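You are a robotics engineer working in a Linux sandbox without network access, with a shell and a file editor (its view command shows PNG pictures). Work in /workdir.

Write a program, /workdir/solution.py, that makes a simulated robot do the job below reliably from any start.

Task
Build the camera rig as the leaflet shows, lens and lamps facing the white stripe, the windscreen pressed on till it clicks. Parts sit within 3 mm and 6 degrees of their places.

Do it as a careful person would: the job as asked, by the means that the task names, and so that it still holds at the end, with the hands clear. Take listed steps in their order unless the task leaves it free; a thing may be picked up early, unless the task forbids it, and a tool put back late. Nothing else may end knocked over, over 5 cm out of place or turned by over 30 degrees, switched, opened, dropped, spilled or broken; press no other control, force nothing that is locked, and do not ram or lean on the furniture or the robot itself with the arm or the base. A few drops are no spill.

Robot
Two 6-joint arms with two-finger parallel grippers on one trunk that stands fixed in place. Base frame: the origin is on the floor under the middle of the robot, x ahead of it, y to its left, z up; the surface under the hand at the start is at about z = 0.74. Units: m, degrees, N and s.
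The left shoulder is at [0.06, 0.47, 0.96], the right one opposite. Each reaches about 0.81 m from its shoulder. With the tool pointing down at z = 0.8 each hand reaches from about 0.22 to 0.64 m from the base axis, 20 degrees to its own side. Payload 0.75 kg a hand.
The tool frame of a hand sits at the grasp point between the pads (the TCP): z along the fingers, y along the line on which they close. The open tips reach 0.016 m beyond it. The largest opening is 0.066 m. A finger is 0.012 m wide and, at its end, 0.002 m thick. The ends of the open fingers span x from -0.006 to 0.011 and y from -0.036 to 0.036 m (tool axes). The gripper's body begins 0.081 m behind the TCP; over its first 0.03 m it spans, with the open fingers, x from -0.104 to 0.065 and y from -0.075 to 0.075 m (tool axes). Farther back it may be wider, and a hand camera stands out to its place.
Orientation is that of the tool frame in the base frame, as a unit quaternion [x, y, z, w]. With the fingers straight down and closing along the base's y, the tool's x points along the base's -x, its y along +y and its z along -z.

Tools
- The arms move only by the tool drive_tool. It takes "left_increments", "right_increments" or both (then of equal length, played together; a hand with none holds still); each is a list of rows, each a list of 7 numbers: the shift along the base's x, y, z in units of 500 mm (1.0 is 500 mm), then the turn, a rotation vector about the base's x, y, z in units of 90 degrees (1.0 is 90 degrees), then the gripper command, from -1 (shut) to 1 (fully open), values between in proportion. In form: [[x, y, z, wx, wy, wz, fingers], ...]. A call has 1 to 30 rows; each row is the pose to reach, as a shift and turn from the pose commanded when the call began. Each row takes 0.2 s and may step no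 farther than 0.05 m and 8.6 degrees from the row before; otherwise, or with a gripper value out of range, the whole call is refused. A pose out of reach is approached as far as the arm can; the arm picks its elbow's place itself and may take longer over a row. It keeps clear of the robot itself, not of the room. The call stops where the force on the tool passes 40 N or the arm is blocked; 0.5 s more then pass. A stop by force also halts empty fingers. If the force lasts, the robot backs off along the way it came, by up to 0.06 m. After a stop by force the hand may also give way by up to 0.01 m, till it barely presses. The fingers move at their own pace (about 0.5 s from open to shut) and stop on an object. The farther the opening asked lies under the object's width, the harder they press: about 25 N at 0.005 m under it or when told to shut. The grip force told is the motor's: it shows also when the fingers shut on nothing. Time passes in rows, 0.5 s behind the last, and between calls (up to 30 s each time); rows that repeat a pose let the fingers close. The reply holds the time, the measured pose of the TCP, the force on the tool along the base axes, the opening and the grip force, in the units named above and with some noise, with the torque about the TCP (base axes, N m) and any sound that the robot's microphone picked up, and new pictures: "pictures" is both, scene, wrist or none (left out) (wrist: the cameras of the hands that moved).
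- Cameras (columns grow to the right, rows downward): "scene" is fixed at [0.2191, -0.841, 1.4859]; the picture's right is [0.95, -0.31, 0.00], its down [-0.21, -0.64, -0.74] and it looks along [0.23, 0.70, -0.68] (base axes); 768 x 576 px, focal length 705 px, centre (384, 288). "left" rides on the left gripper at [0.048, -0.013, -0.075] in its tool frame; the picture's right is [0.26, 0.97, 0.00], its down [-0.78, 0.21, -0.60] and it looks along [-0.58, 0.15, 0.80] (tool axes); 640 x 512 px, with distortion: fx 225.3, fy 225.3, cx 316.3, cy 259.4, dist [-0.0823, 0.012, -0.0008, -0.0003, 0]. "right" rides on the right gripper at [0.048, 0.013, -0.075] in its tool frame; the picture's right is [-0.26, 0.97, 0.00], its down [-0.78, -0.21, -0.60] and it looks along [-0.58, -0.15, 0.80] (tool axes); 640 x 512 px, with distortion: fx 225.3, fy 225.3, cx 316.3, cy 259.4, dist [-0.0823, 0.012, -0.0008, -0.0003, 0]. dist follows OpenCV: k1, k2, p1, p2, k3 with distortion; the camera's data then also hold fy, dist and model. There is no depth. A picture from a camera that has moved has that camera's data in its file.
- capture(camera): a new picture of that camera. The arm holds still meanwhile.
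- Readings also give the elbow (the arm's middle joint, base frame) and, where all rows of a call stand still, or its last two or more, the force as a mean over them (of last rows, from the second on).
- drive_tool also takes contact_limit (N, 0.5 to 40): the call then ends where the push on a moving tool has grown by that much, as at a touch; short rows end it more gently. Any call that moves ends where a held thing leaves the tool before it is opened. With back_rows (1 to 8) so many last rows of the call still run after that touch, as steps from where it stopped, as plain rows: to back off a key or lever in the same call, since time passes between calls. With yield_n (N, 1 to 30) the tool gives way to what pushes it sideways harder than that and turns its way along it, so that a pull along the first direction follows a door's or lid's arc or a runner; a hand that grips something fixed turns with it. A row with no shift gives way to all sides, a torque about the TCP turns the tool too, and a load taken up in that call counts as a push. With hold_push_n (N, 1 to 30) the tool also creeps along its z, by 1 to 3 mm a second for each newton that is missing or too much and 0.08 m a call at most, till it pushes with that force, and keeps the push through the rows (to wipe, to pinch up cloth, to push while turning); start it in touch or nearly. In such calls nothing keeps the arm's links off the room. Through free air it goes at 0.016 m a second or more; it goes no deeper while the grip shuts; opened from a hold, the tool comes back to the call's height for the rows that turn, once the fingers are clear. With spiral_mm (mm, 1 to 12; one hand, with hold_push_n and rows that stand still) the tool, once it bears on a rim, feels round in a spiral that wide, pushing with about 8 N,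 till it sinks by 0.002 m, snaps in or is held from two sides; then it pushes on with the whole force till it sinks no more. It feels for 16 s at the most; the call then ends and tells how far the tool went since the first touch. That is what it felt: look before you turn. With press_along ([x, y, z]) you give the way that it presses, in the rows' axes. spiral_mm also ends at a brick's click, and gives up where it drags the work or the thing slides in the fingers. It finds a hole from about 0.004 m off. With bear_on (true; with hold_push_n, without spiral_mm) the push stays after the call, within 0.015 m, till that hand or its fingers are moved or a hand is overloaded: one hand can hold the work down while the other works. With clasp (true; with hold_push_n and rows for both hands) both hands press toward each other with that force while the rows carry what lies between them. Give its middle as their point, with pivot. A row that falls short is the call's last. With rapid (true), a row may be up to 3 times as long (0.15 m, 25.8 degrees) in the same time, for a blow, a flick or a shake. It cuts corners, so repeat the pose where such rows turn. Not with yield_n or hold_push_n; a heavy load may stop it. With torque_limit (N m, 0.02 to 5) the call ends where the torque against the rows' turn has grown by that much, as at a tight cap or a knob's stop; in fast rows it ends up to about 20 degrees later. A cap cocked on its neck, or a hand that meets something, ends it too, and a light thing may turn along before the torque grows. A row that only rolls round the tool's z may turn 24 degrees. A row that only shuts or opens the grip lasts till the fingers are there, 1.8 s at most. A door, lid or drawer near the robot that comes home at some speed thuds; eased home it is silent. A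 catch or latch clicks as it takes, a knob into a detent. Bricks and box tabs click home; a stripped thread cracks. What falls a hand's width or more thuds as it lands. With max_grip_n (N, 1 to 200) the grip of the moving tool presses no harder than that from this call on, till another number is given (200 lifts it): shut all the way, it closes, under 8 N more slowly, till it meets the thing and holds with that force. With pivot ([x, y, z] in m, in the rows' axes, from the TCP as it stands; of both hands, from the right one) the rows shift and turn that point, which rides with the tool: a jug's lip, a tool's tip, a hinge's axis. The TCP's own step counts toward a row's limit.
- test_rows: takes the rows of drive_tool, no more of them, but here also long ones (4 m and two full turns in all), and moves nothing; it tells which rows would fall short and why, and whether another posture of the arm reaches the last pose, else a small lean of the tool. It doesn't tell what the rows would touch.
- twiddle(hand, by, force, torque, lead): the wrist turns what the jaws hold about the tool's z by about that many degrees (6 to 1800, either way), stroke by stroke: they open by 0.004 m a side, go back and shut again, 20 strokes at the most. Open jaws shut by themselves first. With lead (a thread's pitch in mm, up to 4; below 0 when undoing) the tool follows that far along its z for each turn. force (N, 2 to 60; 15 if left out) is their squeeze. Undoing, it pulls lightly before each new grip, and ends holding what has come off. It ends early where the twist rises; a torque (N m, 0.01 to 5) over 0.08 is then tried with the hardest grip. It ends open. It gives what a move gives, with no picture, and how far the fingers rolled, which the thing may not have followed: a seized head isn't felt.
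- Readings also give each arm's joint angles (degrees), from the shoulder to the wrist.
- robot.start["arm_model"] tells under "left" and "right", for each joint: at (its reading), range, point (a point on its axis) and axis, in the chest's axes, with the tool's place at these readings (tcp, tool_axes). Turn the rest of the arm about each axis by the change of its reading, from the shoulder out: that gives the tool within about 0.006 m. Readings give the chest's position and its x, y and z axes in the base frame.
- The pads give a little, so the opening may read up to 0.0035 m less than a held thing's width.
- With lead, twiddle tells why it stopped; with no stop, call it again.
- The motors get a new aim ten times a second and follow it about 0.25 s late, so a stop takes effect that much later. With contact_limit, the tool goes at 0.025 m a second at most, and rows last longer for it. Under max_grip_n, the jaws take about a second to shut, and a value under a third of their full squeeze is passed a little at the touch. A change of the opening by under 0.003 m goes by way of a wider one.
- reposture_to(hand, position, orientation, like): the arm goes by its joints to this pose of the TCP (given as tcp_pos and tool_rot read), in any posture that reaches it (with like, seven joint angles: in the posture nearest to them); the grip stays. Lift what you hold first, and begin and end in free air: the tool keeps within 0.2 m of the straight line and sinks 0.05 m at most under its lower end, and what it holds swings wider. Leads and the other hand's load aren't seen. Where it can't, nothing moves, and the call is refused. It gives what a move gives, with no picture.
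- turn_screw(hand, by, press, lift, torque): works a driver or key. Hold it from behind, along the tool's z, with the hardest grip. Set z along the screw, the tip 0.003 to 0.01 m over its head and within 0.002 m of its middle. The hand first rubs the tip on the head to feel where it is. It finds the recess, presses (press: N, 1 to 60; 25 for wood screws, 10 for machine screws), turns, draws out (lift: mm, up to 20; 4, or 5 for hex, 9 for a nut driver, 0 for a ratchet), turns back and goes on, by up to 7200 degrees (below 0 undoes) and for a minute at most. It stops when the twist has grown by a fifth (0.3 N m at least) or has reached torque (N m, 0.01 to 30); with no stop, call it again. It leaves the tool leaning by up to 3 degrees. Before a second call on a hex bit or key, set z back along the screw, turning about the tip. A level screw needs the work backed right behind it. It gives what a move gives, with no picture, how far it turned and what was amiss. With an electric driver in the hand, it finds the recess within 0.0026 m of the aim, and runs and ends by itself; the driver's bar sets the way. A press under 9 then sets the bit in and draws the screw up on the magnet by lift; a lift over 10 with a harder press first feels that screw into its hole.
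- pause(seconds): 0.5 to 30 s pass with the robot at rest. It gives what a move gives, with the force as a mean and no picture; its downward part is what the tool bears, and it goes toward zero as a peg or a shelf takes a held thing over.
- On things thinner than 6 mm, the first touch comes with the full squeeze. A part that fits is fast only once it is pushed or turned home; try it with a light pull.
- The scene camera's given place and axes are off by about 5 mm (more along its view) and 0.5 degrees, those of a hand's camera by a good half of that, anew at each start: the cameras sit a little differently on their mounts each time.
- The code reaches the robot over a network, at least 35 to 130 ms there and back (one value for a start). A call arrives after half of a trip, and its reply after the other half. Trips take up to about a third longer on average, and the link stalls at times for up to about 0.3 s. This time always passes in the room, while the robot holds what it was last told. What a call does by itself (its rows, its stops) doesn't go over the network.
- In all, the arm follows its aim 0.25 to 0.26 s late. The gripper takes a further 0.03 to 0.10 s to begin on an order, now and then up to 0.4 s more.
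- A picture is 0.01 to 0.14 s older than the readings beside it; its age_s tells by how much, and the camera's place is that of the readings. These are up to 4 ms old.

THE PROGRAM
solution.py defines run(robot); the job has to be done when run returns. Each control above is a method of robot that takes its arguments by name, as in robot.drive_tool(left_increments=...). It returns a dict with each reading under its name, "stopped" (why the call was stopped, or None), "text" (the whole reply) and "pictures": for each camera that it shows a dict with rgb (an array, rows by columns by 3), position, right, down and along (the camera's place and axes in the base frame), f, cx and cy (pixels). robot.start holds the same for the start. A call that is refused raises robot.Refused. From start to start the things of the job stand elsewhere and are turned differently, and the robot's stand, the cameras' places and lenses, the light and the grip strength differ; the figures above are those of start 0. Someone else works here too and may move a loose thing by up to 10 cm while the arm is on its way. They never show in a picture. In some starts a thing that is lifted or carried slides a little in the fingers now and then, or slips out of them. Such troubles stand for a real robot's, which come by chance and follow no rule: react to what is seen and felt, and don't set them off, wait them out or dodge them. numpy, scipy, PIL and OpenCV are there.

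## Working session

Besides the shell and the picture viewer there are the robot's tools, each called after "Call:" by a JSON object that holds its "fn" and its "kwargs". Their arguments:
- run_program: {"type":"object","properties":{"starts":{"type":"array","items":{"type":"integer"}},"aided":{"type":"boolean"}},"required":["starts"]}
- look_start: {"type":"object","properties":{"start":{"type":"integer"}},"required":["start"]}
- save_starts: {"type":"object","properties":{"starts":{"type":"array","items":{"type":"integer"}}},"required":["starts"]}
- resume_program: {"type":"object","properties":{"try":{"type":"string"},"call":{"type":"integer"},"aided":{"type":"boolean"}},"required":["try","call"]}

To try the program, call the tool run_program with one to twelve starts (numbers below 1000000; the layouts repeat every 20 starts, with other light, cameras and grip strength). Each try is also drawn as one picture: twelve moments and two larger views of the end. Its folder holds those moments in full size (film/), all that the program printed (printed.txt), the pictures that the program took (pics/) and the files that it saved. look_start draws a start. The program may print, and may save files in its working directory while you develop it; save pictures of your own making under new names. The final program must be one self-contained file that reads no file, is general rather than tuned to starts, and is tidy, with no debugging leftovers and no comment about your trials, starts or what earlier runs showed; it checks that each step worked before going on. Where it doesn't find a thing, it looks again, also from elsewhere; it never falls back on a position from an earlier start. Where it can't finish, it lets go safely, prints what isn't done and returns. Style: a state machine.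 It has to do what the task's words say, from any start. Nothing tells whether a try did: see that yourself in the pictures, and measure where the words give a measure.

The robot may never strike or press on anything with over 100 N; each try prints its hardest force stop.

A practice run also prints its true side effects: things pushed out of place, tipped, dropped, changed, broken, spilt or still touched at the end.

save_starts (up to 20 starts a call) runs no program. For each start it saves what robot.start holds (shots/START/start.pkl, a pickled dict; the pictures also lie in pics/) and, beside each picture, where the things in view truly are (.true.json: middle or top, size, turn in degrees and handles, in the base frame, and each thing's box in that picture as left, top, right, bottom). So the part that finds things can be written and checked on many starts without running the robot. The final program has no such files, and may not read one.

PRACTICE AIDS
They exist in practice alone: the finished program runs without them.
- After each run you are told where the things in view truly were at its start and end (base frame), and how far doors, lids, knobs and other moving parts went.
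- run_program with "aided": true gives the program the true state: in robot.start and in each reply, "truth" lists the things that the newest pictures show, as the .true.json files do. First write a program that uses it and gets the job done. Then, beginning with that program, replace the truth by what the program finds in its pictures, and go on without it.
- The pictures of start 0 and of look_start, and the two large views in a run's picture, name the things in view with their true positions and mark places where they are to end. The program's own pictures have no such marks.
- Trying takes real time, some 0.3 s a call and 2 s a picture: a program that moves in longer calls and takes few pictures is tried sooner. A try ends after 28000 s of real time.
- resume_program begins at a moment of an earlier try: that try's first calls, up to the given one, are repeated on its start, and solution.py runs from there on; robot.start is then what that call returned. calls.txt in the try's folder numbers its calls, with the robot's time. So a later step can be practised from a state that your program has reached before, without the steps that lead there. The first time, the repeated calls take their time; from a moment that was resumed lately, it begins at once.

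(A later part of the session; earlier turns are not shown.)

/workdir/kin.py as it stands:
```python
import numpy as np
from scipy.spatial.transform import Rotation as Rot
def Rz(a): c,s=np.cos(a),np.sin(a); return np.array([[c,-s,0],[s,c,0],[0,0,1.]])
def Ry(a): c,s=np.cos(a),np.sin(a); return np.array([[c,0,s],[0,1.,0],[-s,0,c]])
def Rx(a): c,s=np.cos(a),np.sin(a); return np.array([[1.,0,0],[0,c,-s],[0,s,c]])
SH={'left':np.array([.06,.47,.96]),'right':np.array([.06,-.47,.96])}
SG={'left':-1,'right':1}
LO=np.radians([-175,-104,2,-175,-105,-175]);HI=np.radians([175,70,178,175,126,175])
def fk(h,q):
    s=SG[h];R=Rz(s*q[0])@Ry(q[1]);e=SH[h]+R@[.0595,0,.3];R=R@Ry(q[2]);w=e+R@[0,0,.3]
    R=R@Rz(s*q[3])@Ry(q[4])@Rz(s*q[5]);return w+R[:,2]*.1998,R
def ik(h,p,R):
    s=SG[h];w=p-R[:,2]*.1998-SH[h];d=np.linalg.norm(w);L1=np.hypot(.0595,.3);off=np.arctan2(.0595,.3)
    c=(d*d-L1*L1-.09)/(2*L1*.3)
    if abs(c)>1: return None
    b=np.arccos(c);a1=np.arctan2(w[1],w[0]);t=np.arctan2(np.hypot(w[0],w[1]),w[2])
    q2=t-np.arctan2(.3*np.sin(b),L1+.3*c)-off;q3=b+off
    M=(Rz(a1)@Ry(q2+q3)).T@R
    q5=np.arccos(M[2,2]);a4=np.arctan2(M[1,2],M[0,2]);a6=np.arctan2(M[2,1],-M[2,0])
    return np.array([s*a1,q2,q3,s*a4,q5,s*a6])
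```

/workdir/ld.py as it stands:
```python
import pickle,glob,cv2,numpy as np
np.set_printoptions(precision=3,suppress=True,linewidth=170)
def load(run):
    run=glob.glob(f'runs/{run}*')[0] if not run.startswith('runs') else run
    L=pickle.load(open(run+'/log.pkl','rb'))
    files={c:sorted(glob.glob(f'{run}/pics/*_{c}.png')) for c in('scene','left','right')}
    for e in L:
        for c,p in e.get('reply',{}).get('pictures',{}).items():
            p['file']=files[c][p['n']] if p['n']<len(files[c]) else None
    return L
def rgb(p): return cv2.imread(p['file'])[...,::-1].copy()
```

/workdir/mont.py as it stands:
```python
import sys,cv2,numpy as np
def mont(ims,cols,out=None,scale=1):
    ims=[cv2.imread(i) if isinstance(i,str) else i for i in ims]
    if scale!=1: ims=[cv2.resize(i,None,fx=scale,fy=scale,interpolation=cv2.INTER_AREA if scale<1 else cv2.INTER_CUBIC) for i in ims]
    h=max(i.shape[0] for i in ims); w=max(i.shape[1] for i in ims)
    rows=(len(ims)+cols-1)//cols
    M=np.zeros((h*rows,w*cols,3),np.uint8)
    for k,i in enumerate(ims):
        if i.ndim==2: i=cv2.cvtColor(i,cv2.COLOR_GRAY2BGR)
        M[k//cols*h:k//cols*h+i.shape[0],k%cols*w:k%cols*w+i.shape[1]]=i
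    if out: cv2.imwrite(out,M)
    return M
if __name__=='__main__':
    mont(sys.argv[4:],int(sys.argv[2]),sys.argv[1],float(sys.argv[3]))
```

View /workdir/v/a.png

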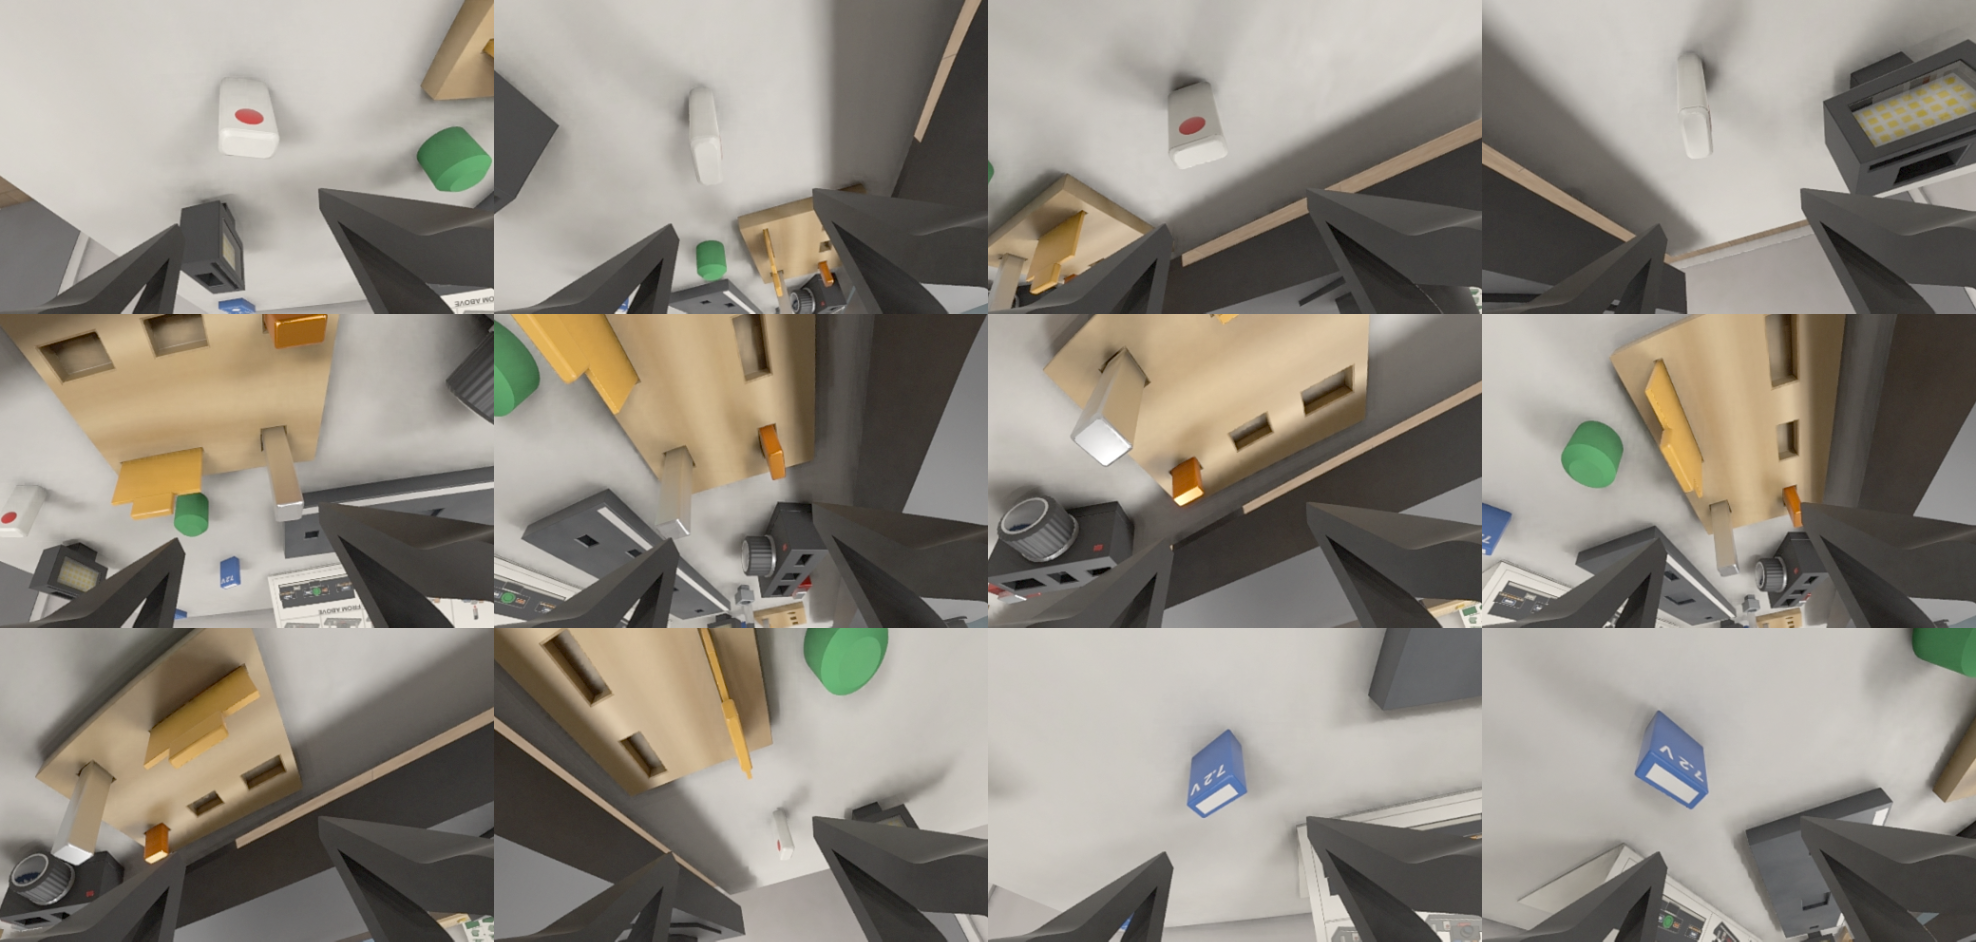

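View /workdir/v/b.png

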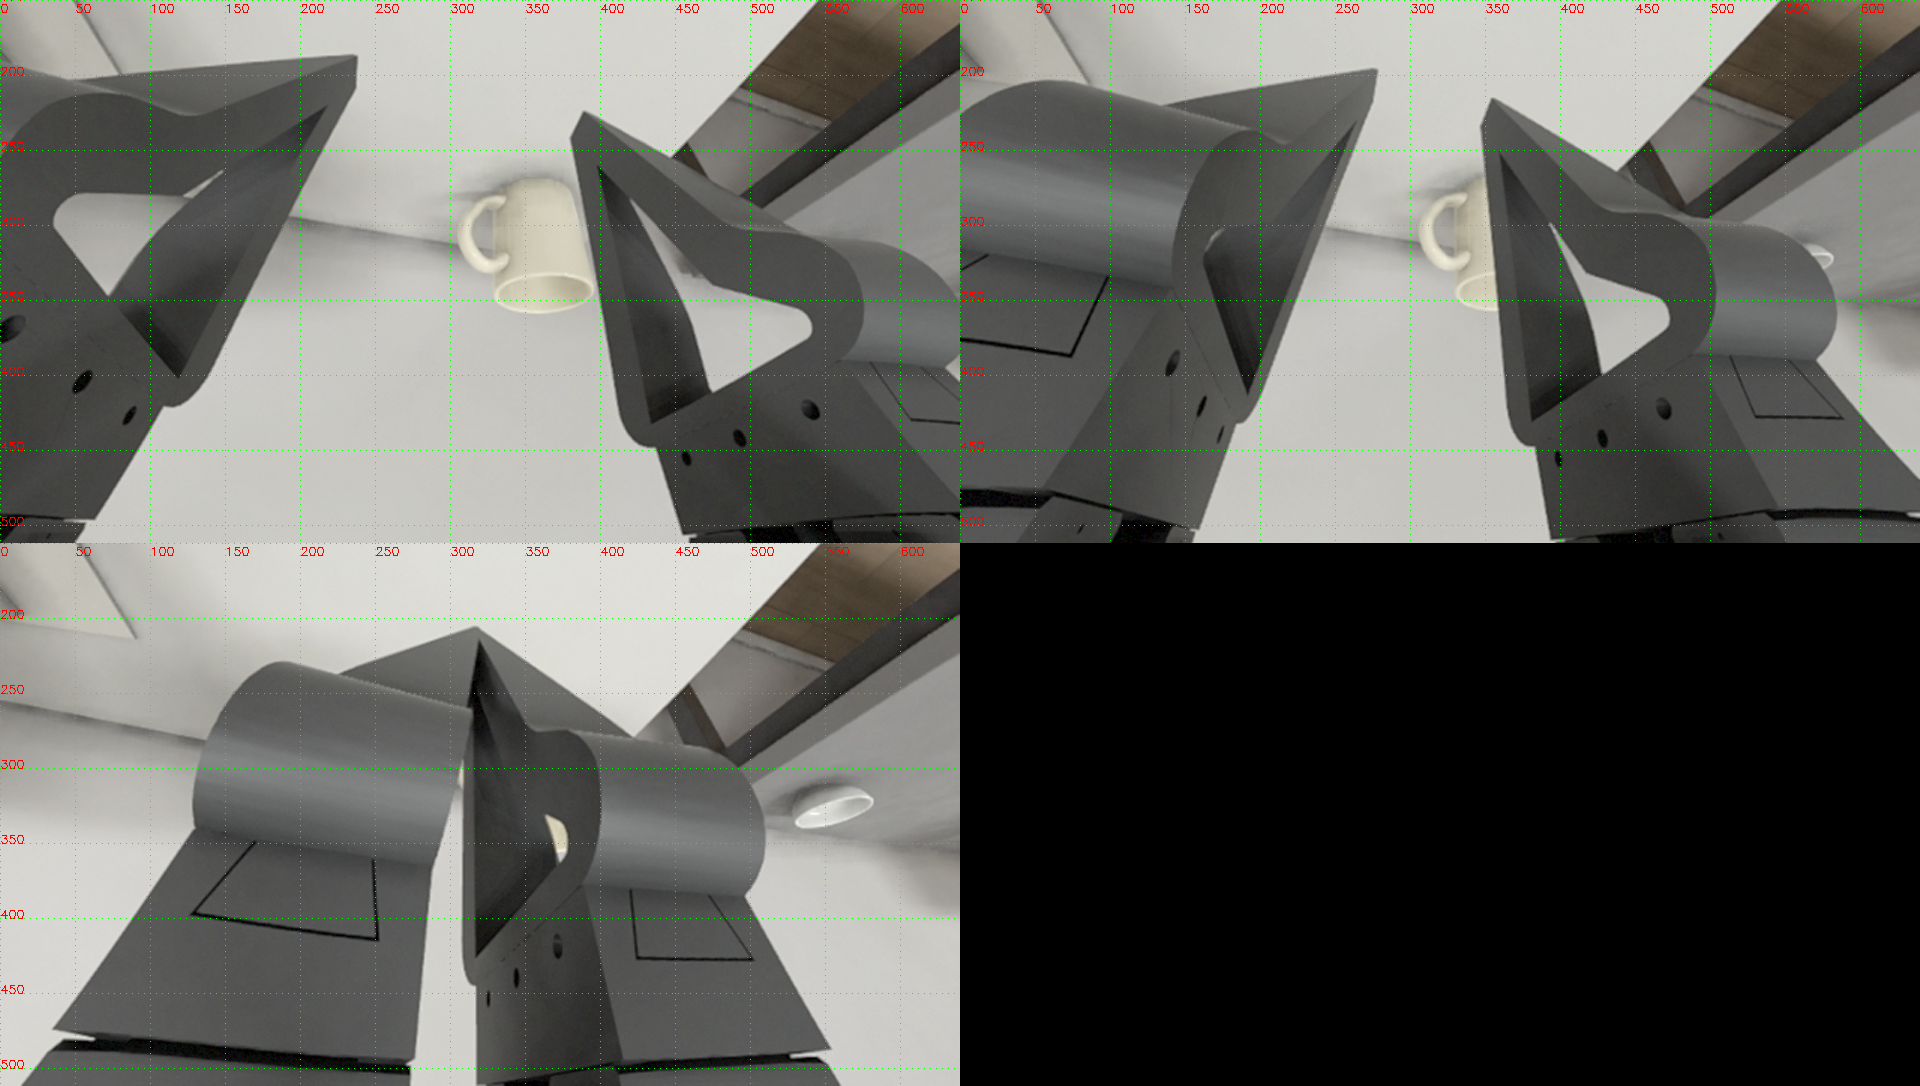

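```bash
cd /workdir; python3 - <<'E'
from ld import *
from scipy.spatial.transform import Rotation as Rot
import pickle
L=load('006')
for s in (0,5,14):
  d=pickle.load(open(f'shots/{s}/start.pkl','rb'))
  for h in('left','right'):
    p=d['pictures'][h];R=Rot.from_quat(d[h+'_tool_rot']).as_matrix()
    print(s,h,((p['position']-d[h+'_tcp_pos'])@R*1000).round(1),(R.T@np.array([p['right'],p['down'],p['along']]).T).T.ravel().round(4),p['dist'],p['cx'])
r=[L[i-2]['reply'] for i,e in enumerate(L) if 'finger' in e][0]
p=r['pictures']['left'];R=Rot.from_quat(r['left_tool_rot']).as_matrix()
c=(p['position']-r['left_tcp_pos'])@R;Rc=R.T@np.array([p['right'],p['down'],p['along']]).T
K=np.array([[p['f'],0,p['cx']],[0,p['f'],p['cy']],[0,0,1]])
def tri(sg,uvs):
    A=np.zeros((3,3));b=np.zeros(3)
    for w,uv in zip((.0659,.0329,0),uvs):
        if uv is None: continue
        x=cv2.undistortPoints(np.array([[uv]],float),K,p['dist'])[0,0];d=Rc@[*x,1];d/=np.linalg.norm(d)
        o=c-[0,sg*w/2,0];M=np.eye(3)-np.outer(d,d);A+=M;b+=M@o
    return (np.linalg.solve(A,b)*1000).round(1)
for n,sg,u in [('tip',1,[(389,224),(355,215),(316,205)]),('tip2',1,[(380,242),(347,233),None]),('tri top',1,[(398,260),(360,251),None]),('tri bot',1,[(434,432),(381,429),(317,426)]),('bot',1,[(435,448),(383,447),(317,445)]),('bump',1,[(576,345),(504,335),(400,310)]),('hole1',1,[(457,455),(398,455),(326,453)]),('hole3',1,[(540,423),(469,422),(371,418)]),('neck in',1,[(556,391),(487,386),(388,378)]),('neck out',1,[(630,394),(571,390),(497,385)]),('bump out',1,[None,(584,358),(510,350)]),('root',1,[(455,506),(394,509),(317,511)]),('root out',1,[None,(640,490),(553,487)]),('valley',1,[(488,301),(430,290),(353,274)]),
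 ('tip',-1,[(237,187),(278,196),(316,205)]),('tip2',-1,[(236,208),(275,217),None]),('tri bot',-1,[(119,401),(192,413),None]),('bot',-1,[(112,420),(185,432),None]),('hole1',-1,[(86,426),(174,440),None]),('hole3',-1,[(8,367),(141,392),None]),('neck in',-1,[None,(141,342),(288,366)]),('root',-1,[(63,496),(158,503),None]),('valley',-1,[(127,226),(217,246),None])]:
    print(n,sg,tri(sg,u))
E
```

```text
0 left [ 48.5 -12.2 -74.7] [ 0.256  0.967 -0.001 -0.775  0.204 -0.598 -0.578  0.154  0.801] [-0.082  0.012 -0.001 -0.     0.   ] 316.3
0 right [ 48.9  13.2 -75.2] [-0.257  0.967 -0.002 -0.775 -0.207 -0.598 -0.578 -0.152  0.802] [-0.082  0.012 -0.001 -0.     0.   ] 316.3
5 left [ 48.8 -12.9 -75.1] [ 0.255  0.967  0.    -0.776  0.205 -0.597 -0.577  0.152  0.802] [-0.082  0.012 -0.001 -0.     0.   ] 316.3
5 right [ 49.4  12.3 -75.4] [-0.257  0.967 -0.    -0.775 -0.206 -0.597 -0.577 -0.153  0.802] [-0.082  0.012 -0.001 -0.     0.   ] 316.3
14 left [ 47.6 -12.9 -74.5] [ 0.255  0.967 -0.001 -0.776  0.204 -0.597 -0.577  0.153  0.802] [-0.082  0.012 -0.001 -0.     0.   ] 316.3
14 right [ 47.4  12.4 -74.9] [-0.257  0.967 -0.002 -0.775 -0.207 -0.597 -0.577 -0.152  0.802] [-0.082  0.012 -0.001 -0.     0.   ] 316.3
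tip 1 [11.7 -3.4 12.4]
tip2 1 [ 1.4 -2.8 14.1]
tri top 1 [ 4.1 -0.4 -2.9]
tri bot 1 [-13.2   3.5 -57.1]
bot 1 [-15.6   4.2 -60.4]
bump 1 [ 29.3   2.5 -57. ]
hole1 1 [ -8.5   4.1 -63.4]
hole3 1 [ 15.2   3.7 -63.8]
neck in 1 [ 20.8   4.3 -60.6]
neck out 1 [ 22.1  21.9 -60.9]
bump out 1 [ 27.8  20.7 -58.6]
root 1 [-14.5   3.8 -72.1]
root out 1 [ 16.7  28.5 -72. ]
valley 1 [ 22.4   1.2 -41.7]
tip -1 [10.6 -3.2 14.7]
tip2 -1 [ 2.2 -2.6 12.4]
tri bot -1 [-15.4  -9.5 -56.7]
bot -1 [-18.9 -10.3 -59.8]
hole1 -1 [ -9.6  -9.8 -63.5]
hole3 -1 [ 13.4 -10.6 -63.3]
neck in -1 [ 22.3  -9.7 -61.4]
root -1 [-18.2 -10.4 -72.2]
valley -1 [ 21.4  -8.4 -40.3]
```

```bash
cd /workdir; cat > vis0.py <<'E'
import numpy as np, cv2
from scipy.spatial.transform import Rotation as Rot
from scipy.spatial import ConvexHull
from kin import *
MM=1e-3
def pose(R=np.eye(3),p=(0,0,0)):
    T=np.eye(4);T[:3,:3]=R;T[:3,3]=p;return T
def inv(T): return pose(T[:3,:3].T,-T[:3,:3].T@T[:3,3])
def apply(T,P): return P@T[:3,:3].T+T[:3,3]
def rotv(v): return Rot.from_rotvec(v).as_matrix()
def nudge(T,x): return pose(rotv(x[3:])@T[:3,:3],T[:3,3]+x[:3])
def gap(A,B): return np.r_[A[:3,3]-B[:3,3],Rot.from_matrix(A[:3,:3]@B[:3,:3].T).as_rotvec()]
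def rect(w,d,z,x=0,y=0): return np.array([[x-w/2,y-d/2,z],[x+w/2,y-d/2,z],[x+w/2,y+d/2,z],[x-w/2,y+d/2,z]])
def ring(r,z,x=0,y=0,n=20):
    a=np.arange(n)*2*np.pi/n;return np.c_[x+r*np.cos(a),y+r*np.sin(a),np.full(n,z)]
def front(P): return P[:,[0,2,1]]
class Shape:
    def __init__(s): s.edges=[];s.solids=[];s.tubes=[]
    def line(s,P,closed=True):
        P=np.array(P,float)*MM
        s.edges+=list(zip(P,np.roll(P,-1,0)))[:None if closed else -1];return s
    def hull(s,P,sign=1): s.solids.append((np.array(P,float)*MM,sign));return s
    def box(s,w,d,z0,z1,x=0,y=0):
        a,b=rect(w,d,z0,x,y),rect(w,d,z1,x,y)
        s.line(a).line(b).hull(np.r_[a,b]);s.edges+=list(zip(a*MM,b*MM));return s
    def pocket(s,w,d,z0,z1,x=0,y=0,c=2):
        a,b,t=rect(w,d,z0,x,y),rect(w,d,z1-c,x,y),rect(w+2*c,d+2*c,z1,x,y)
        s.line(t).line(a).hull(np.r_[a,b],-1)
        if c: s.line(b).hull(np.r_[b,t],-1)
        return s
    def tube(s,a,b,sign=1):
        s.line(a).line(b).hull(np.r_[a,b],sign)
        if sign>0: s.tubes.append((a.mean(0)*MM,b.mean(0)*MM,np.linalg.norm(a[0]-a.mean(0))*MM,np.linalg.norm(b[0]-b.mean(0))*MM))
        return s
    def all_edges(s,eye):
        E=list(s.edges)
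        for a,b,ra,rb in s.tubes:
            ax=(b-a)/np.linalg.norm(b-a);v=eye-a;v=v-ax*(v@ax);D=np.linalg.norm(v);v/=D;w=np.cross(ax,v);c=min(ra/D,.99)
            for sg in(1,-1):
                n=v*c+sg*w*np.sqrt(1-c*c);E.append((a+n*ra,b+n*rb))
        return np.array(E).reshape(-1,2,3)
    def planes(s):
        if not hasattr(s,'_pl'): s._pl=[(np.unique(ConvexHull(P).equations.round(7),axis=0),sg) for P,sg in s.solids]
        return s._pl
    def thickness(s,eye,P):
        d=P-eye;L=np.linalg.norm(d,axis=1);tot=np.zeros(len(P))
        for pl,sg in s.planes():
            den=d@pl[:,:3].T;num=-(pl[:,:3]@eye+pl[:,3]);den[np.abs(den)<1e-12]=1e-12;t=num/den
            lo=np.where(den<0,t,0).max(1).clip(0);hi=np.where(den>0,t,1).min(1).clip(None,1)
            tot+=sg*(hi-lo).clip(0)
        return tot*L
class View:
    def __init__(s,p,rgb):
        R=np.array([p['right'],p['down'],p['along']]).T;U,_,V=np.linalg.svd(R)
        s.T=pose(U@V,p['position']);s.T0=s.T.copy();s.f=p['f'];s.c=np.array([p['cx'],p['cy']]);s.k=p.get('dist',np.zeros(5));s.rgb=rgb
        s.h,s.w=rgb.shape[:2];s.img=cv2.GaussianBlur(np.sqrt(rgb.astype(np.float32)+4)*16,(0,0),.6);s.mask=np.zeros((s.h,s.w),bool)
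    def project(s,P,T=None):
        Q=apply(inv(s.T if T is None else T),P);z=np.maximum(Q[...,2],1e-3);x=Q[...,0]/z;y=Q[...,1]/z;r=x*x+y*y
        k1,k2,p1,p2,_=s.k;g=1+k1*r+k2*r*r
        return np.stack([x*g+2*p1*x*y+p2*(r+2*x*x),y*g+p1*(r+2*y*y)+2*p2*x*y],-1)*s.f+s.c
    def rays(s,uv):
        K=np.array([[s.f,0,s.c[0]],[0,s.f,s.c[1]],[0,0,1]])
        x=cv2.undistortPoints(np.array(uv,float).reshape(-1,1,2),K,np.array(s.k,float))[:,0]
        return np.c_[x,np.ones(len(x))]@s.T[:3,:3].T
    def inside(s,uv,m=3):
        ok=(uv[...,0]>m)&(uv[...,0]<s.w-1-m)&(uv[...,1]>m)&(uv[...,1]<s.h-1-m)
        return ok&~s.mask[uv[...,1].clip(0,s.h-1).astype(int),uv[...,0].clip(0,s.w-1).astype(int)]
    def samples(s,shape,T,others,step=4):
        eye=apply(inv(T),s.T[:3,3]);E=shape.all_edges(eye)
        mid=np.linalg.norm(E.mean(1)-eye,axis=1);n=np.ceil(np.linalg.norm(E[:,1]-E[:,0],axis=1)/mid*s.f/step).astype(int).clip(1,80)
        i=np.repeat(np.arange(len(E)),n);t=(np.arange(n.sum())-np.repeat(np.cumsum(n)-n,n)+.5)/n[i]
        P=E[i,0]+(E[i,1]-E[i,0])*t[:,None];W=apply(T,P)
        ok=s.inside(s.project(W));i,t,P,W=i[ok],t[ok],P[ok],W[ok]
        ok=shape.thickness(eye,P)<.4*MM
        for sh,To in others:
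            if sh.solids: ok&=sh.thickness(apply(inv(To),s.T[:3,3]),apply(inv(To),W))<.4*MM
        i,t,P,W=i[ok],t[ok],P[ok],W[ok]
        D=(E[i,1]-E[i,0])@T[:3,:3].T;D/=np.linalg.norm(D,axis=1)[:,None]
        uv=s.project(W);tan=(s.project(W+D*1e-4)-uv)/1e-4;ln=np.linalg.norm(tan,axis=1);tan/=ln[:,None]
        ok=ln>.25*s.f/np.linalg.norm(W-s.T[:3,3],axis=1)
        return dict(i=i[ok],t=t[ok],P=P[ok],W=W[ok],uv=uv[ok],n=np.c_[-tan[:,1],tan[:,0]][ok])
    def profile(s,uv,n,r):
        o=np.arange(-r-1,r+1.01,.5);tan=np.c_[n[:,1],-n[:,0]];acc=0
        for a in(-1.5,0,1.5):
            g=(uv[:,None]+n[:,None]*o[None,:,None]+tan[:,None]*a).astype(np.float32)
            acc=acc+cv2.remap(s.img,g[...,0],g[...,1],cv2.INTER_CUBIC,borderMode=cv2.BORDER_REPLICATE)/3
        return o[1:-1],np.sqrt(((acc[:,2:]-acc[:,:-2])**2).mean(2))
    def match(s,uv,n,r):
        o,G=s.profile(uv,n,int(np.ceil(r)));a,b,c=G[:,:-2],G[:,1:-1],G[:,2:];o=o[1:-1]
        sc=np.where((b>=a)&(b>c),np.minimum(b,30)**.7*np.exp(-.5*(o/(.6*r))**2),0);k=sc.argmax(1);j=np.arange(len(k))
        a,b,c=a[j,k],b[j,k],c[j,k];d=o[k]+.25*(a-c)/np.minimum(a-2*b+c,-1e-6)
        return np.where(sc.max(1)>0,d,0),np.where(sc.max(1)>0,((b-1.5)/6).clip(0,1),0)
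    def grad(s,W,n):
        uv=s.project(W);return np.stack([((s.project(W+e*1e-5)-uv)*n).sum(1)/1e-5 for e in np.eye(3)],1)
    def maps(s,tol):
        gx=cv2.Sobel(s.img,-1,1,0)/8;gy=cv2.Sobel(s.img,-1,0,1)/8;m=(gx*gx+gy*gy);k=m.argmax(2)[...,None]
        gx,gy=np.take_along_axis(gx,k,2)[...,0],np.take_along_axis(gy,k,2)[...,0];mag=np.hypot(gx,gy);ang=np.arctan2(gy,gx);out=[]
        for b in range(12):
            e=(mag/10).clip(0,1)*np.cos(ang-b*np.pi/12)**16;e[s.mask]=0
            out.append(cv2.GaussianBlur(cv2.dilate(e.astype(np.float32),np.ones((2*tol+1,)*2,np.uint8)),(0,0),max(tol*.6,.5)))
        return np.array(out)
FINGER=[np.array([[-2,-.5,17],[12,-.5,17],[-2,3,17],[12,3,17],[-13,3,-42],[23,3,-42],[-13,22,-42],[19,22,-42]]),
        np.array([[-13,3,-42],[23,3,-42],[28,4,-48],[30,5,-57],[22,6,-75],[-19,6,-62],[-19,6,-75],[23,24,-42],[28,25,-48],[30,26,-57],[20,33,-75],[-15,33,-75]])]
def finger_mask(v,Ttool,w,grow=4):
    m=np.zeros((v.h,v.w),np.uint8)
    for sg in(1,-1):
        for H in FINGER:
            P=(H*MM+[0,w/2,0])*[1,sg,1];t=np.linspace(0,1,7)[:,None,None,None]
            P=(P[None,:,None]*t+P[None,None]*(1-t)).reshape(-1,3);W=apply(Ttool,P);W=W[apply(inv(v.T),W)[:,2]>.004]
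            uv=v.project(W).clip(-3000,3000);cv2.fillConvexPoly(m,cv2.convexHull(uv.astype(np.int32)),1)
    m[470:]=1
    return cv2.dilate(m,np.ones((2*grow+1,)*2,np.uint8))>0
E
cat > shapes0.py <<'E'
from vis0 import *
D0=dict(base=dict(rw=52,rd=40,rz=14,ry=0,px=135,py=0,pw=18,pz=4,mx=85,my=-32,mw=30,md=16,mz=6,sw=330,sd=12,sy=-51,c=2),
 riser=dict(h=24,tw=30,td=18),
 camera=dict(d=42,lr=21,lz=30,ly=-51,c=2,bx=35,bw=35,bd=17,hw=18,hz=54,dx=-35,dw=24,dd=12,bz=36,dz=44),
 battery=dict(w=33,d=15,h=48,lw=26,ld=9),drive=dict(w=22,d=10,h=44),holder=dict(h=10,tw=16,r=10,rc=12,c=2),mic=dict(r=9,rc=10,h=46),remote=dict(w=28,d=14,h=56,r=6,bz=42),
 pole=dict(w=16,h=85),lamp=dict(h=18,nw=28,nd=28,ny=0,by=6,bw=35,bd=17,sy=-10,sw=70,sd=5,c=2,c2=1.5,ww=60,wh=38,wz=46),filter=dict(h=56,t=3,tw=28),
 wind=dict(h=34,r=11),rackl=dict(w=170,d=120,h=20,px=60,py=40,fx=-30,fy=40,ax=60,ay=-30,ar=11,bx=0,by=-30,bw=35,bd=17,cx=-55,cy=-30,cw=30,cd=16),
 rackr=dict(w=170,d=120,h=20,px=-60,py=40,fx=30,fy=40,ax=-60,ay=-30,bx=0,by=-30,bw=30,bd=16,cx=55,cy=-30,cw=35,cd=17))
class O:
    def __init__(s,d): s.__dict__.update(d)
def make(kind,d):
    d=O(d);s=Shape()
    if kind=='base':
        s.box(340,120,0,22).pocket(d.rw,d.rd,d.rz,22,0,d.ry,d.c).pocket(d.mw,d.md,d.mz,22,d.mx,d.my,d.c).line(rect(d.sw,d.sd,22.1,0,d.sy))
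        for x in(-d.px,d.px): s.pocket(d.pw,d.pw,d.pz,22,x,d.py,d.c)
    if kind=='riser': s.box(50,38,0,d.h).box(d.tw,d.td,d.h,36)
    if kind=='camera':
        s.box(118,d.d,0,66).tube(front(ring(d.lr,-d.d/2,0,d.lz)),front(ring(d.lr,d.ly,0,d.lz)))
        s.pocket(d.bw,d.bd,d.bz,66,d.bx,0,d.c).pocket(d.hw,d.hw,d.hz,66,0,0,d.c).pocket(d.dw,d.dd,d.dz,66,d.dx,0,d.c)
    if kind=='battery': s.box(d.w,d.d,0,d.h).line(rect(d.lw,d.ld,d.h+.1))
    if kind=='drive': s.box(d.w,d.d,0,d.h)
    if kind=='holder': s.box(28,28,d.h,34).box(d.tw,d.tw,0,d.h).tube(ring(d.r,34-d.c),ring(d.rc,34),-1)
    if kind=='mic': s.tube(ring(d.r,0),ring(d.r,d.h)).tube(ring(d.rc,d.h),ring(d.rc,64))
    if kind=='remote':
        s.box(d.w,d.d,0,d.h)
        for y in(-7.2,7.2): s.line(front(ring(d.r,y,0,d.bz,12)))
    if kind=='pole': s.box(d.w,d.w,0,d.h)
    if kind=='lamp':
        s.box(80,36,d.h,74).box(d.nw,d.nd,0,d.h,0,d.ny).pocket(d.bw,d.bd,40,74,0,d.by,d.c).pocket(d.sw,d.sd,25,74,0,d.sy,d.c2).line(front(rect(d.ww,d.wh,-18.05,0,d.wz)))
    if kind=='filter': s.box(68,d.t,0,d.h).box(d.tw,6,d.h,70)
    if kind=='wind': s.tube(ring(18,0),ring(18,d.h)).tube(ring(18,d.h),ring(d.r,40))
    if kind[:4]=='rack':
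        s.box(d.w,d.d,0,d.h).pocket(d.bw,d.bd,6,d.h,d.bx,d.by,0).pocket(d.cw,d.cd,6,d.h,d.cx,d.cy,0).line(rect(20,20,d.h,d.px,d.py))
        if kind=='rackl': s.line(ring(d.ar,d.h,d.ax,d.ay))
    return s
NAMES={'rig base':'base','camera riser':'riser','video camera':'camera','blue battery':'battery','memory drive':'drive','microphone holder':'holder','pencil microphone':'mic','shutter remote':'remote','lamp pole':'pole','panel lamp':'lamp','amber filter':'filter','green windscreen':'wind'}
E
cat > fit0.py <<'E'
from ld import *
from shapes0 import *
import json
def truth(s):
    T={}
    for c in ['scene','left','right']:
        for t in json.load(open(f'shots/{s}/pics/000_{c}.true.json'))['things']: T[(t['name'],tuple(t['centre']))]=t
    B=[]
    for t in T.values():
        k=NAMES[t['name']];R=Rz(np.radians(t['yaw']));p=np.array([*t['centre'][:2],t['foot_top_z'][0]])
        if k=='camera': p+=R@[0,.015,0]
        B.append([k,pose(R,p)])
    return B
def views(run):
    L=load(run);V=[]
    for e in L:
        r=e.get('reply',{})
        for h,p in r.get('pictures',{}).items():
            if h=='scene' or e['call']=='start': continue
            v=View(p,rgb(p));v.hand=h;v.reply=r;v.file=p['file'];v.tool=pose(Rot.from_quat(r[h+'_tool_rot']).as_matrix(),r[h+'_tcp_pos'])
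            v.mask=finger_mask(v,v.tool,r[h+'_width'],10);V.append(v)
    return V
def collect(v,B,S,step=4):
    return [v.samples(S[k],T,[(S[k2],T2) for j,(k2,T2) in enumerate(B) if j!=i and np.linalg.norm(T2[:3,3]-T[:3,3])<.3],step) for i,(k,T) in enumerate(B)]
def coarse(v,B,S):
    A=collect(v,B,S,8);W=np.concatenate([a['W'] for a in A]);n=np.concatenate([a['n'] for a in A]);b=np.round(np.arctan2(n[:,1],n[:,0])/np.pi*12).astype(int)%12
    rng=np.random.default_rng(0)
    for tol,sp,sr,N in((5,.006,.045,3000),(3,.004,.02,1500),(1,.002,.008,800)):
        M=v.maps(tol);best=None
        for k in range(N):
            T=nudge(v.T,rng.normal(size=6)*([sp]*3+[sr]*3)*(k>0));uv=v.project(W,T);sc=(M[b,uv[:,1].clip(0,v.h-1).astype(int),uv[:,0].clip(0,v.w-1).astype(int)]*v.inside(uv)).mean()
            if best is None or sc>best[0]: best=(sc,T)
        v.T=best[1]
    return best[0]
def refine(v,B,S,rs=(6,4,3,2,2)):
    for r in rs:
        A=collect(v,B,S);W,uv,n=(np.concatenate([a[k] for a in A]) for k in('W','uv','n'))
        d,w=v.match(uv,n,r);g=v.grad(W,n);J=-np.c_[g,np.cross(W-v.T[:3,3],g)];x=np.zeros(6)
        for it in range(5):
            ww=w/(1+((d-J@x)/(r/3))**2)**2;x=np.linalg.solve(J.T*ww@J+np.diag([1e4]*3+[1e2]*3),J.T*ww@d)
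        v.T=nudge(v.T,x)
    return (ww>.3).mean()
def draw(v,B,S,box=None,z=2):
    im=(255*(v.rgb[...,::-1]/220.).clip(0,1)**.6).astype(np.uint8);im=cv2.resize(im,None,fx=z,fy=z,interpolation=cv2.INTER_CUBIC)
    for a in collect(v,B,S,3):
        for u in (a['uv']+.5)*z-.5: cv2.circle(im,(int(round(u[0])),int(round(u[1]))),1 if z>2 else 0,(0,0,255) if z>2 else (0,255,0),-1)
    return im if box is None else im[box[1]*z:box[3]*z,box[0]*z:box[2]*z]
def ortho(v,T,xr,yr,z,k=4,axes=(0,1,2)):
    X,Y=np.meshgrid(np.arange(xr[0],xr[1],1/k),np.arange(yr[1],yr[0],-1/k));P=np.zeros(X.shape+(3,));P[...,axes[0]]=X;P[...,axes[1]]=Y;P[...,axes[2]]=z
    uv=v.project(apply(T,P*MM)).astype(np.float32);im=cv2.remap((255*(v.rgb[...,::-1]/220.).clip(0,1)**.6).astype(np.uint8),uv[...,0],uv[...,1],cv2.INTER_CUBIC)
    for x in range(-200,200,10):
        if xr[0]<x<xr[1]: u=int((x-xr[0])*k);im[::8,u]=(0,255,0);x%20 or cv2.putText(im,str(x),(u-8,10),0,.35,(0,0,255))
        if yr[0]<x<yr[1]: u=int((yr[1]-x)*k);im[u,::8]=(0,255,0);x%20 or cv2.putText(im,str(x),(0,u+3),0,.35,(0,0,255))
    return im
if __name__=='__main__':
    import pickle
    B=truth(14);S={k:make(k,d) for k,d in D0.items()};V=views('005')+views('006')
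    for i,v in enumerate(V):
        try:
            s=coarse(v,B,S);f=refine(v,B,S);print(i,v.file[-13:],round(s,2),round(f,2),(gap(v.T,v.T0)*([1e3]*3+[57.3]*3)).round(1))
        except Exception as e: print(i,e)
    pickle.dump([v.T for v in V],open('camT.pkl','wb'))
E
time python3 fit0.py
```

```text
0 /010_left.png 0.68 0.38 [-1.8 -1.4  0.3 -0.5 -2.1  0.1]
1 /013_left.png 0.68 0.38 [-3.1 -0.5 -3.3  1.7 -1.8  1.5]
2 /019_left.png 0.67 0.45 [-6.2 -2.1 -2.4  1.  -1.2  1.9]
3 /023_left.png 0.7 0.48 [-3.4 -4.5 -2.3  0.4 -1.5  1.2]
4 /027_left.png 0.8 0.5 [-0.8 -3.3 -2.8 -0.2 -2.   0.1]
5 /031_left.png 0.67 0.46 [-3.4 -2.3 -5.   1.7 -2.4  0.5]
6 /038_left.png 0.7 0.42 [-4.7 -1.7 -3.3  0.7 -1.2  0.7]
7 /042_left.png 0.75 0.5 [-0.6 -4.  -2.7  0.  -0.9  0.3]
8 /046_left.png 0.61 0.35 [-0.2 -2.  -2.  -0.8 -2.2  0.5]
9 /050_left.png 0.64 0.41 [-3.1 -1.  -3.9  1.4 -2.4  1.4]
10 /057_left.png 0.66 0.34 [-5.7 -3.2 -3.2  1.  -1.8  1.1]
11 /061_left.png 0.63 0.4 [-1.9 -5.7 -1.  -0.  -0.9  0.8]
12 /065_left.png 0.7 0.39 [-0.7 -2.8 -2.6 -0.3 -2.2  0.1]
13 /069_left.png 0.72 0.36 [-3.8 -1.4 -3.2  1.7 -2.4  0.6]
14 /075_left.png 0.69 0.32 [-7.3 -1.8 -1.1  1.2 -1.9  1. ]
15 /079_left.png 0.81 0.38 [-1.5 -4.9 -4.2  0.1 -1.3  0.6]
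16 /083_left.png 0.67 0.34 [ 0.6 -3.4 -1.1  0.4 -1.8  0. ]
17 /087_left.png 0.69 0.42 [-2.9 -2.4 -3.   2.2 -2.3  0.3]
18 /090_left.png 0.7 0.5 [ 1.7 -2.8 -0.9  0.4 -1.4  0.3]
19 /094_left.png 0.73 0.46 [-1.5 -1.5 -1.5  2.1 -1.7  0.7]
20 /100_left.png 0.76 0.36 [-3.1 -3.5 -1.4  2.2 -0.3  0.8]
21 /104_left.png 0.76 0.39 [-1.1 -4.  -1.1  1.  -0.6  0.8]
22 /107_left.png 0.69 0.38 [ 4.4 -1.4  2.9  0.1  0.5 -0.1]
23 /111_left.png 0.7 0.38 [-3.9  0.9  1.1  0.9 -2.3 -0.2]
24 /114_left.png 0.73 0.43 [ 2.7 -1.4  3.1  0.5 -0.9  0. ]
25 /118_left.png 0.71 0.51 [ 0.5 -2.9  3.3  2.4 -0.2 -0.4]
26 /124_left.png 0.63 0.41 [-4.8 -2.4  1.1  2.1 -1.   0.5]
27 /128_left.png 0.74 0.46 [-3.9 -2.6 -0.8  1.1 -0.6  0.8]
28 OpenCV(4.12.0) /io/opencv/modules/imgproc/src/imgwarp.cpp:1703: error: (-215:Assertion failed) !_map1.empty() in function 'remap'

29 OpenCV(4.12.0) /io/opencv/modules/imgproc/src/imgwarp.cpp:1703: error: (-215:Assertion failed) !_map1.empty() in function 'remap'

30 OpenCV(4.12.0) /io/opencv/modules/imgproc/src/imgwarp.cpp:1703: error: (-215:Assertion failed) !_map1.empty() in function 'remap'

31 OpenCV(4.12.0) /io/opencv/modules/imgproc/src/imgwarp.cpp:1703: error: (-215:Assertion failed) !_map1.empty() in function 'remap'

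32 OpenCV(4.12.0) /io/opencv/modules/imgproc/src/imgwarp.cpp:1703: error: (-215:Assertion failed) !_map1.empty() in function 'remap'

33 OpenCV(4.12.0) /io/opencv/modules/imgproc/src/imgwarp.cpp:1703: error: (-215:Assertion failed) !_map1.empty() in function 'remap'

34 023_right.png 0.53 0.37 [-2.1 -6.2 -2.2 -2.  -2.   2.2]
35 025_right.png 0.67 0.35 [-0.8 -1.4 -4.5 -3.3 -1.2  2.6]
36 028_right.png 0.65 0.45 [ 2.3  3.3 -0.3 -4.2 -0.8  1.2]
37 032_right.png 0.58 0.33 [-6.5  3.8 -6.3 -3.9 -3.1  1.4]
38 035_right.png 0.64 0.38 [ 4.8 -4.2  1.5 -3.   2.1  2.9]
39 038_right.png 0.68 0.44 [ 1.  -3.  -0.2 -1.5  1.9  3.9]
40 041_right.png 0.48 0.47 [ 4.   4.6  6.6 -3.9  0.4  4.3]
41 046_right.png 0.7 0.44 [-0.7  5.2 -8.6 -5.6 -0.5  2.6]
42 049_right.png 0.57 0.38 [ 3.9 -7.2 -0.  -2.1 -1.5  2.6]
43 052_right.png 0.69 0.43 [ 5.7 -3.5 -4.9 -2.3  0.8  3.5]
44 055_right.png 0.59 0.4 [ 2.7 -0.7 -0.9 -3.4 -0.4  3.1]
45 060_right.png 0.58 0.36 [-0.8 -2.2 -0.6 -2.6 -3.3  1.6]
46 063_right.png 0.54 0.38 [ 5.  -4.1 -4.4 -2.7 -1.5  2.1]
47 065_right.png 0.75 0.46 [ 3.5 -1.6 -3.2 -2.6  0.7  3.7]
48 068_right.png 0.4 0.37 [-1.4  2.5 -0.4 -3.8 -1.3  3.1]
49 073_right.png 0.76 0.55 [-2.3  0.1 -2.8 -3.8 -2.7  2.4]
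50 075_right.png 0.68 0.46 [-4.5  2.7 -3.3 -5.4 -1.5  2.3]
51 078_right.png 0.67 0.44 [ 1.   2.7 -2.  -3.3  0.9  2.9]
52 080_right.png 0.72 0.48 [ 3.7  4.1 -1.5 -3.8  0.5  2.1]
53 086_right.png 0.81 0.5 [-1.9  3.8  0.3 -3.5 -0.8  1.2]/workdir/fit0.py:31: RuntimeWarning: Mean of empty slice.
  T=nudge(v.T,rng.normal(size=6)*([sp]*3+[sr]*3)*(k>0));uv=v.project(W,T);sc=(M[b,uv[:,1].clip(0,v.h-1).astype(int),uv[:,0].clip(0,v.w-1).astype(int)]*v.inside(uv)).mean()
numpy/_core/_methods.py:144: RuntimeWarning: invalid value encountered in divide
  ret = ret.dtype.type(ret / rcount)

real	4m47.230s
user	4m3.518s
sys	0m4.439s
```

```bash
cd /workdir; cat > o1.py <<'E'
from fit0 import *
from mont import mont
import pickle
B=truth(14);S={k:make(k,d) for k,d in D0.items()};V=views('005')+views('006')
for v,T in zip(V,pickle.load(open('camT.pkl','rb'))): v.T=T
def get(k,near): return min([T for kk,T in B if kk==k],key=lambda T:np.linalg.norm(T[:2,3]-near))
def ren(v): return v
b=get('base',[0,0]);c=get('camera',[0,0]);l=get('lamp',[.4,.3]);pl=get('pole',[.3,.3]);pr=get('pole',[.3,-.2])
if __name__=='__main__':
  ims=[ortho(V[2],b,(-175,45),(-65,65),22,2.8),ortho(V[35],b,(-40,180),(-65,65),22,2.8),ortho(V[8],c,(-70,70),(-55,30),66,4.4),
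  ortho(V[18],l,(-50,50),(-25,25),74,6),ortho(V[19],l,(-50,50),(-5,78),-18,4.4,(0,2,1)),ortho(V[10],c,(-70,70),(-5,75),-21,4.4,(0,2,1)),
  ortho(V[25],pl,(-150,40),(-100,30),14,2.8),ortho(V[42],pr,(-40,150),(-100,30),14,2.8),ortho(V[47],pr,(-40,150),(-100,30),14,2.8)]
  mont(ims,3,'v/a.png')
E
python3 o1.py
```

```text
(no output)
```

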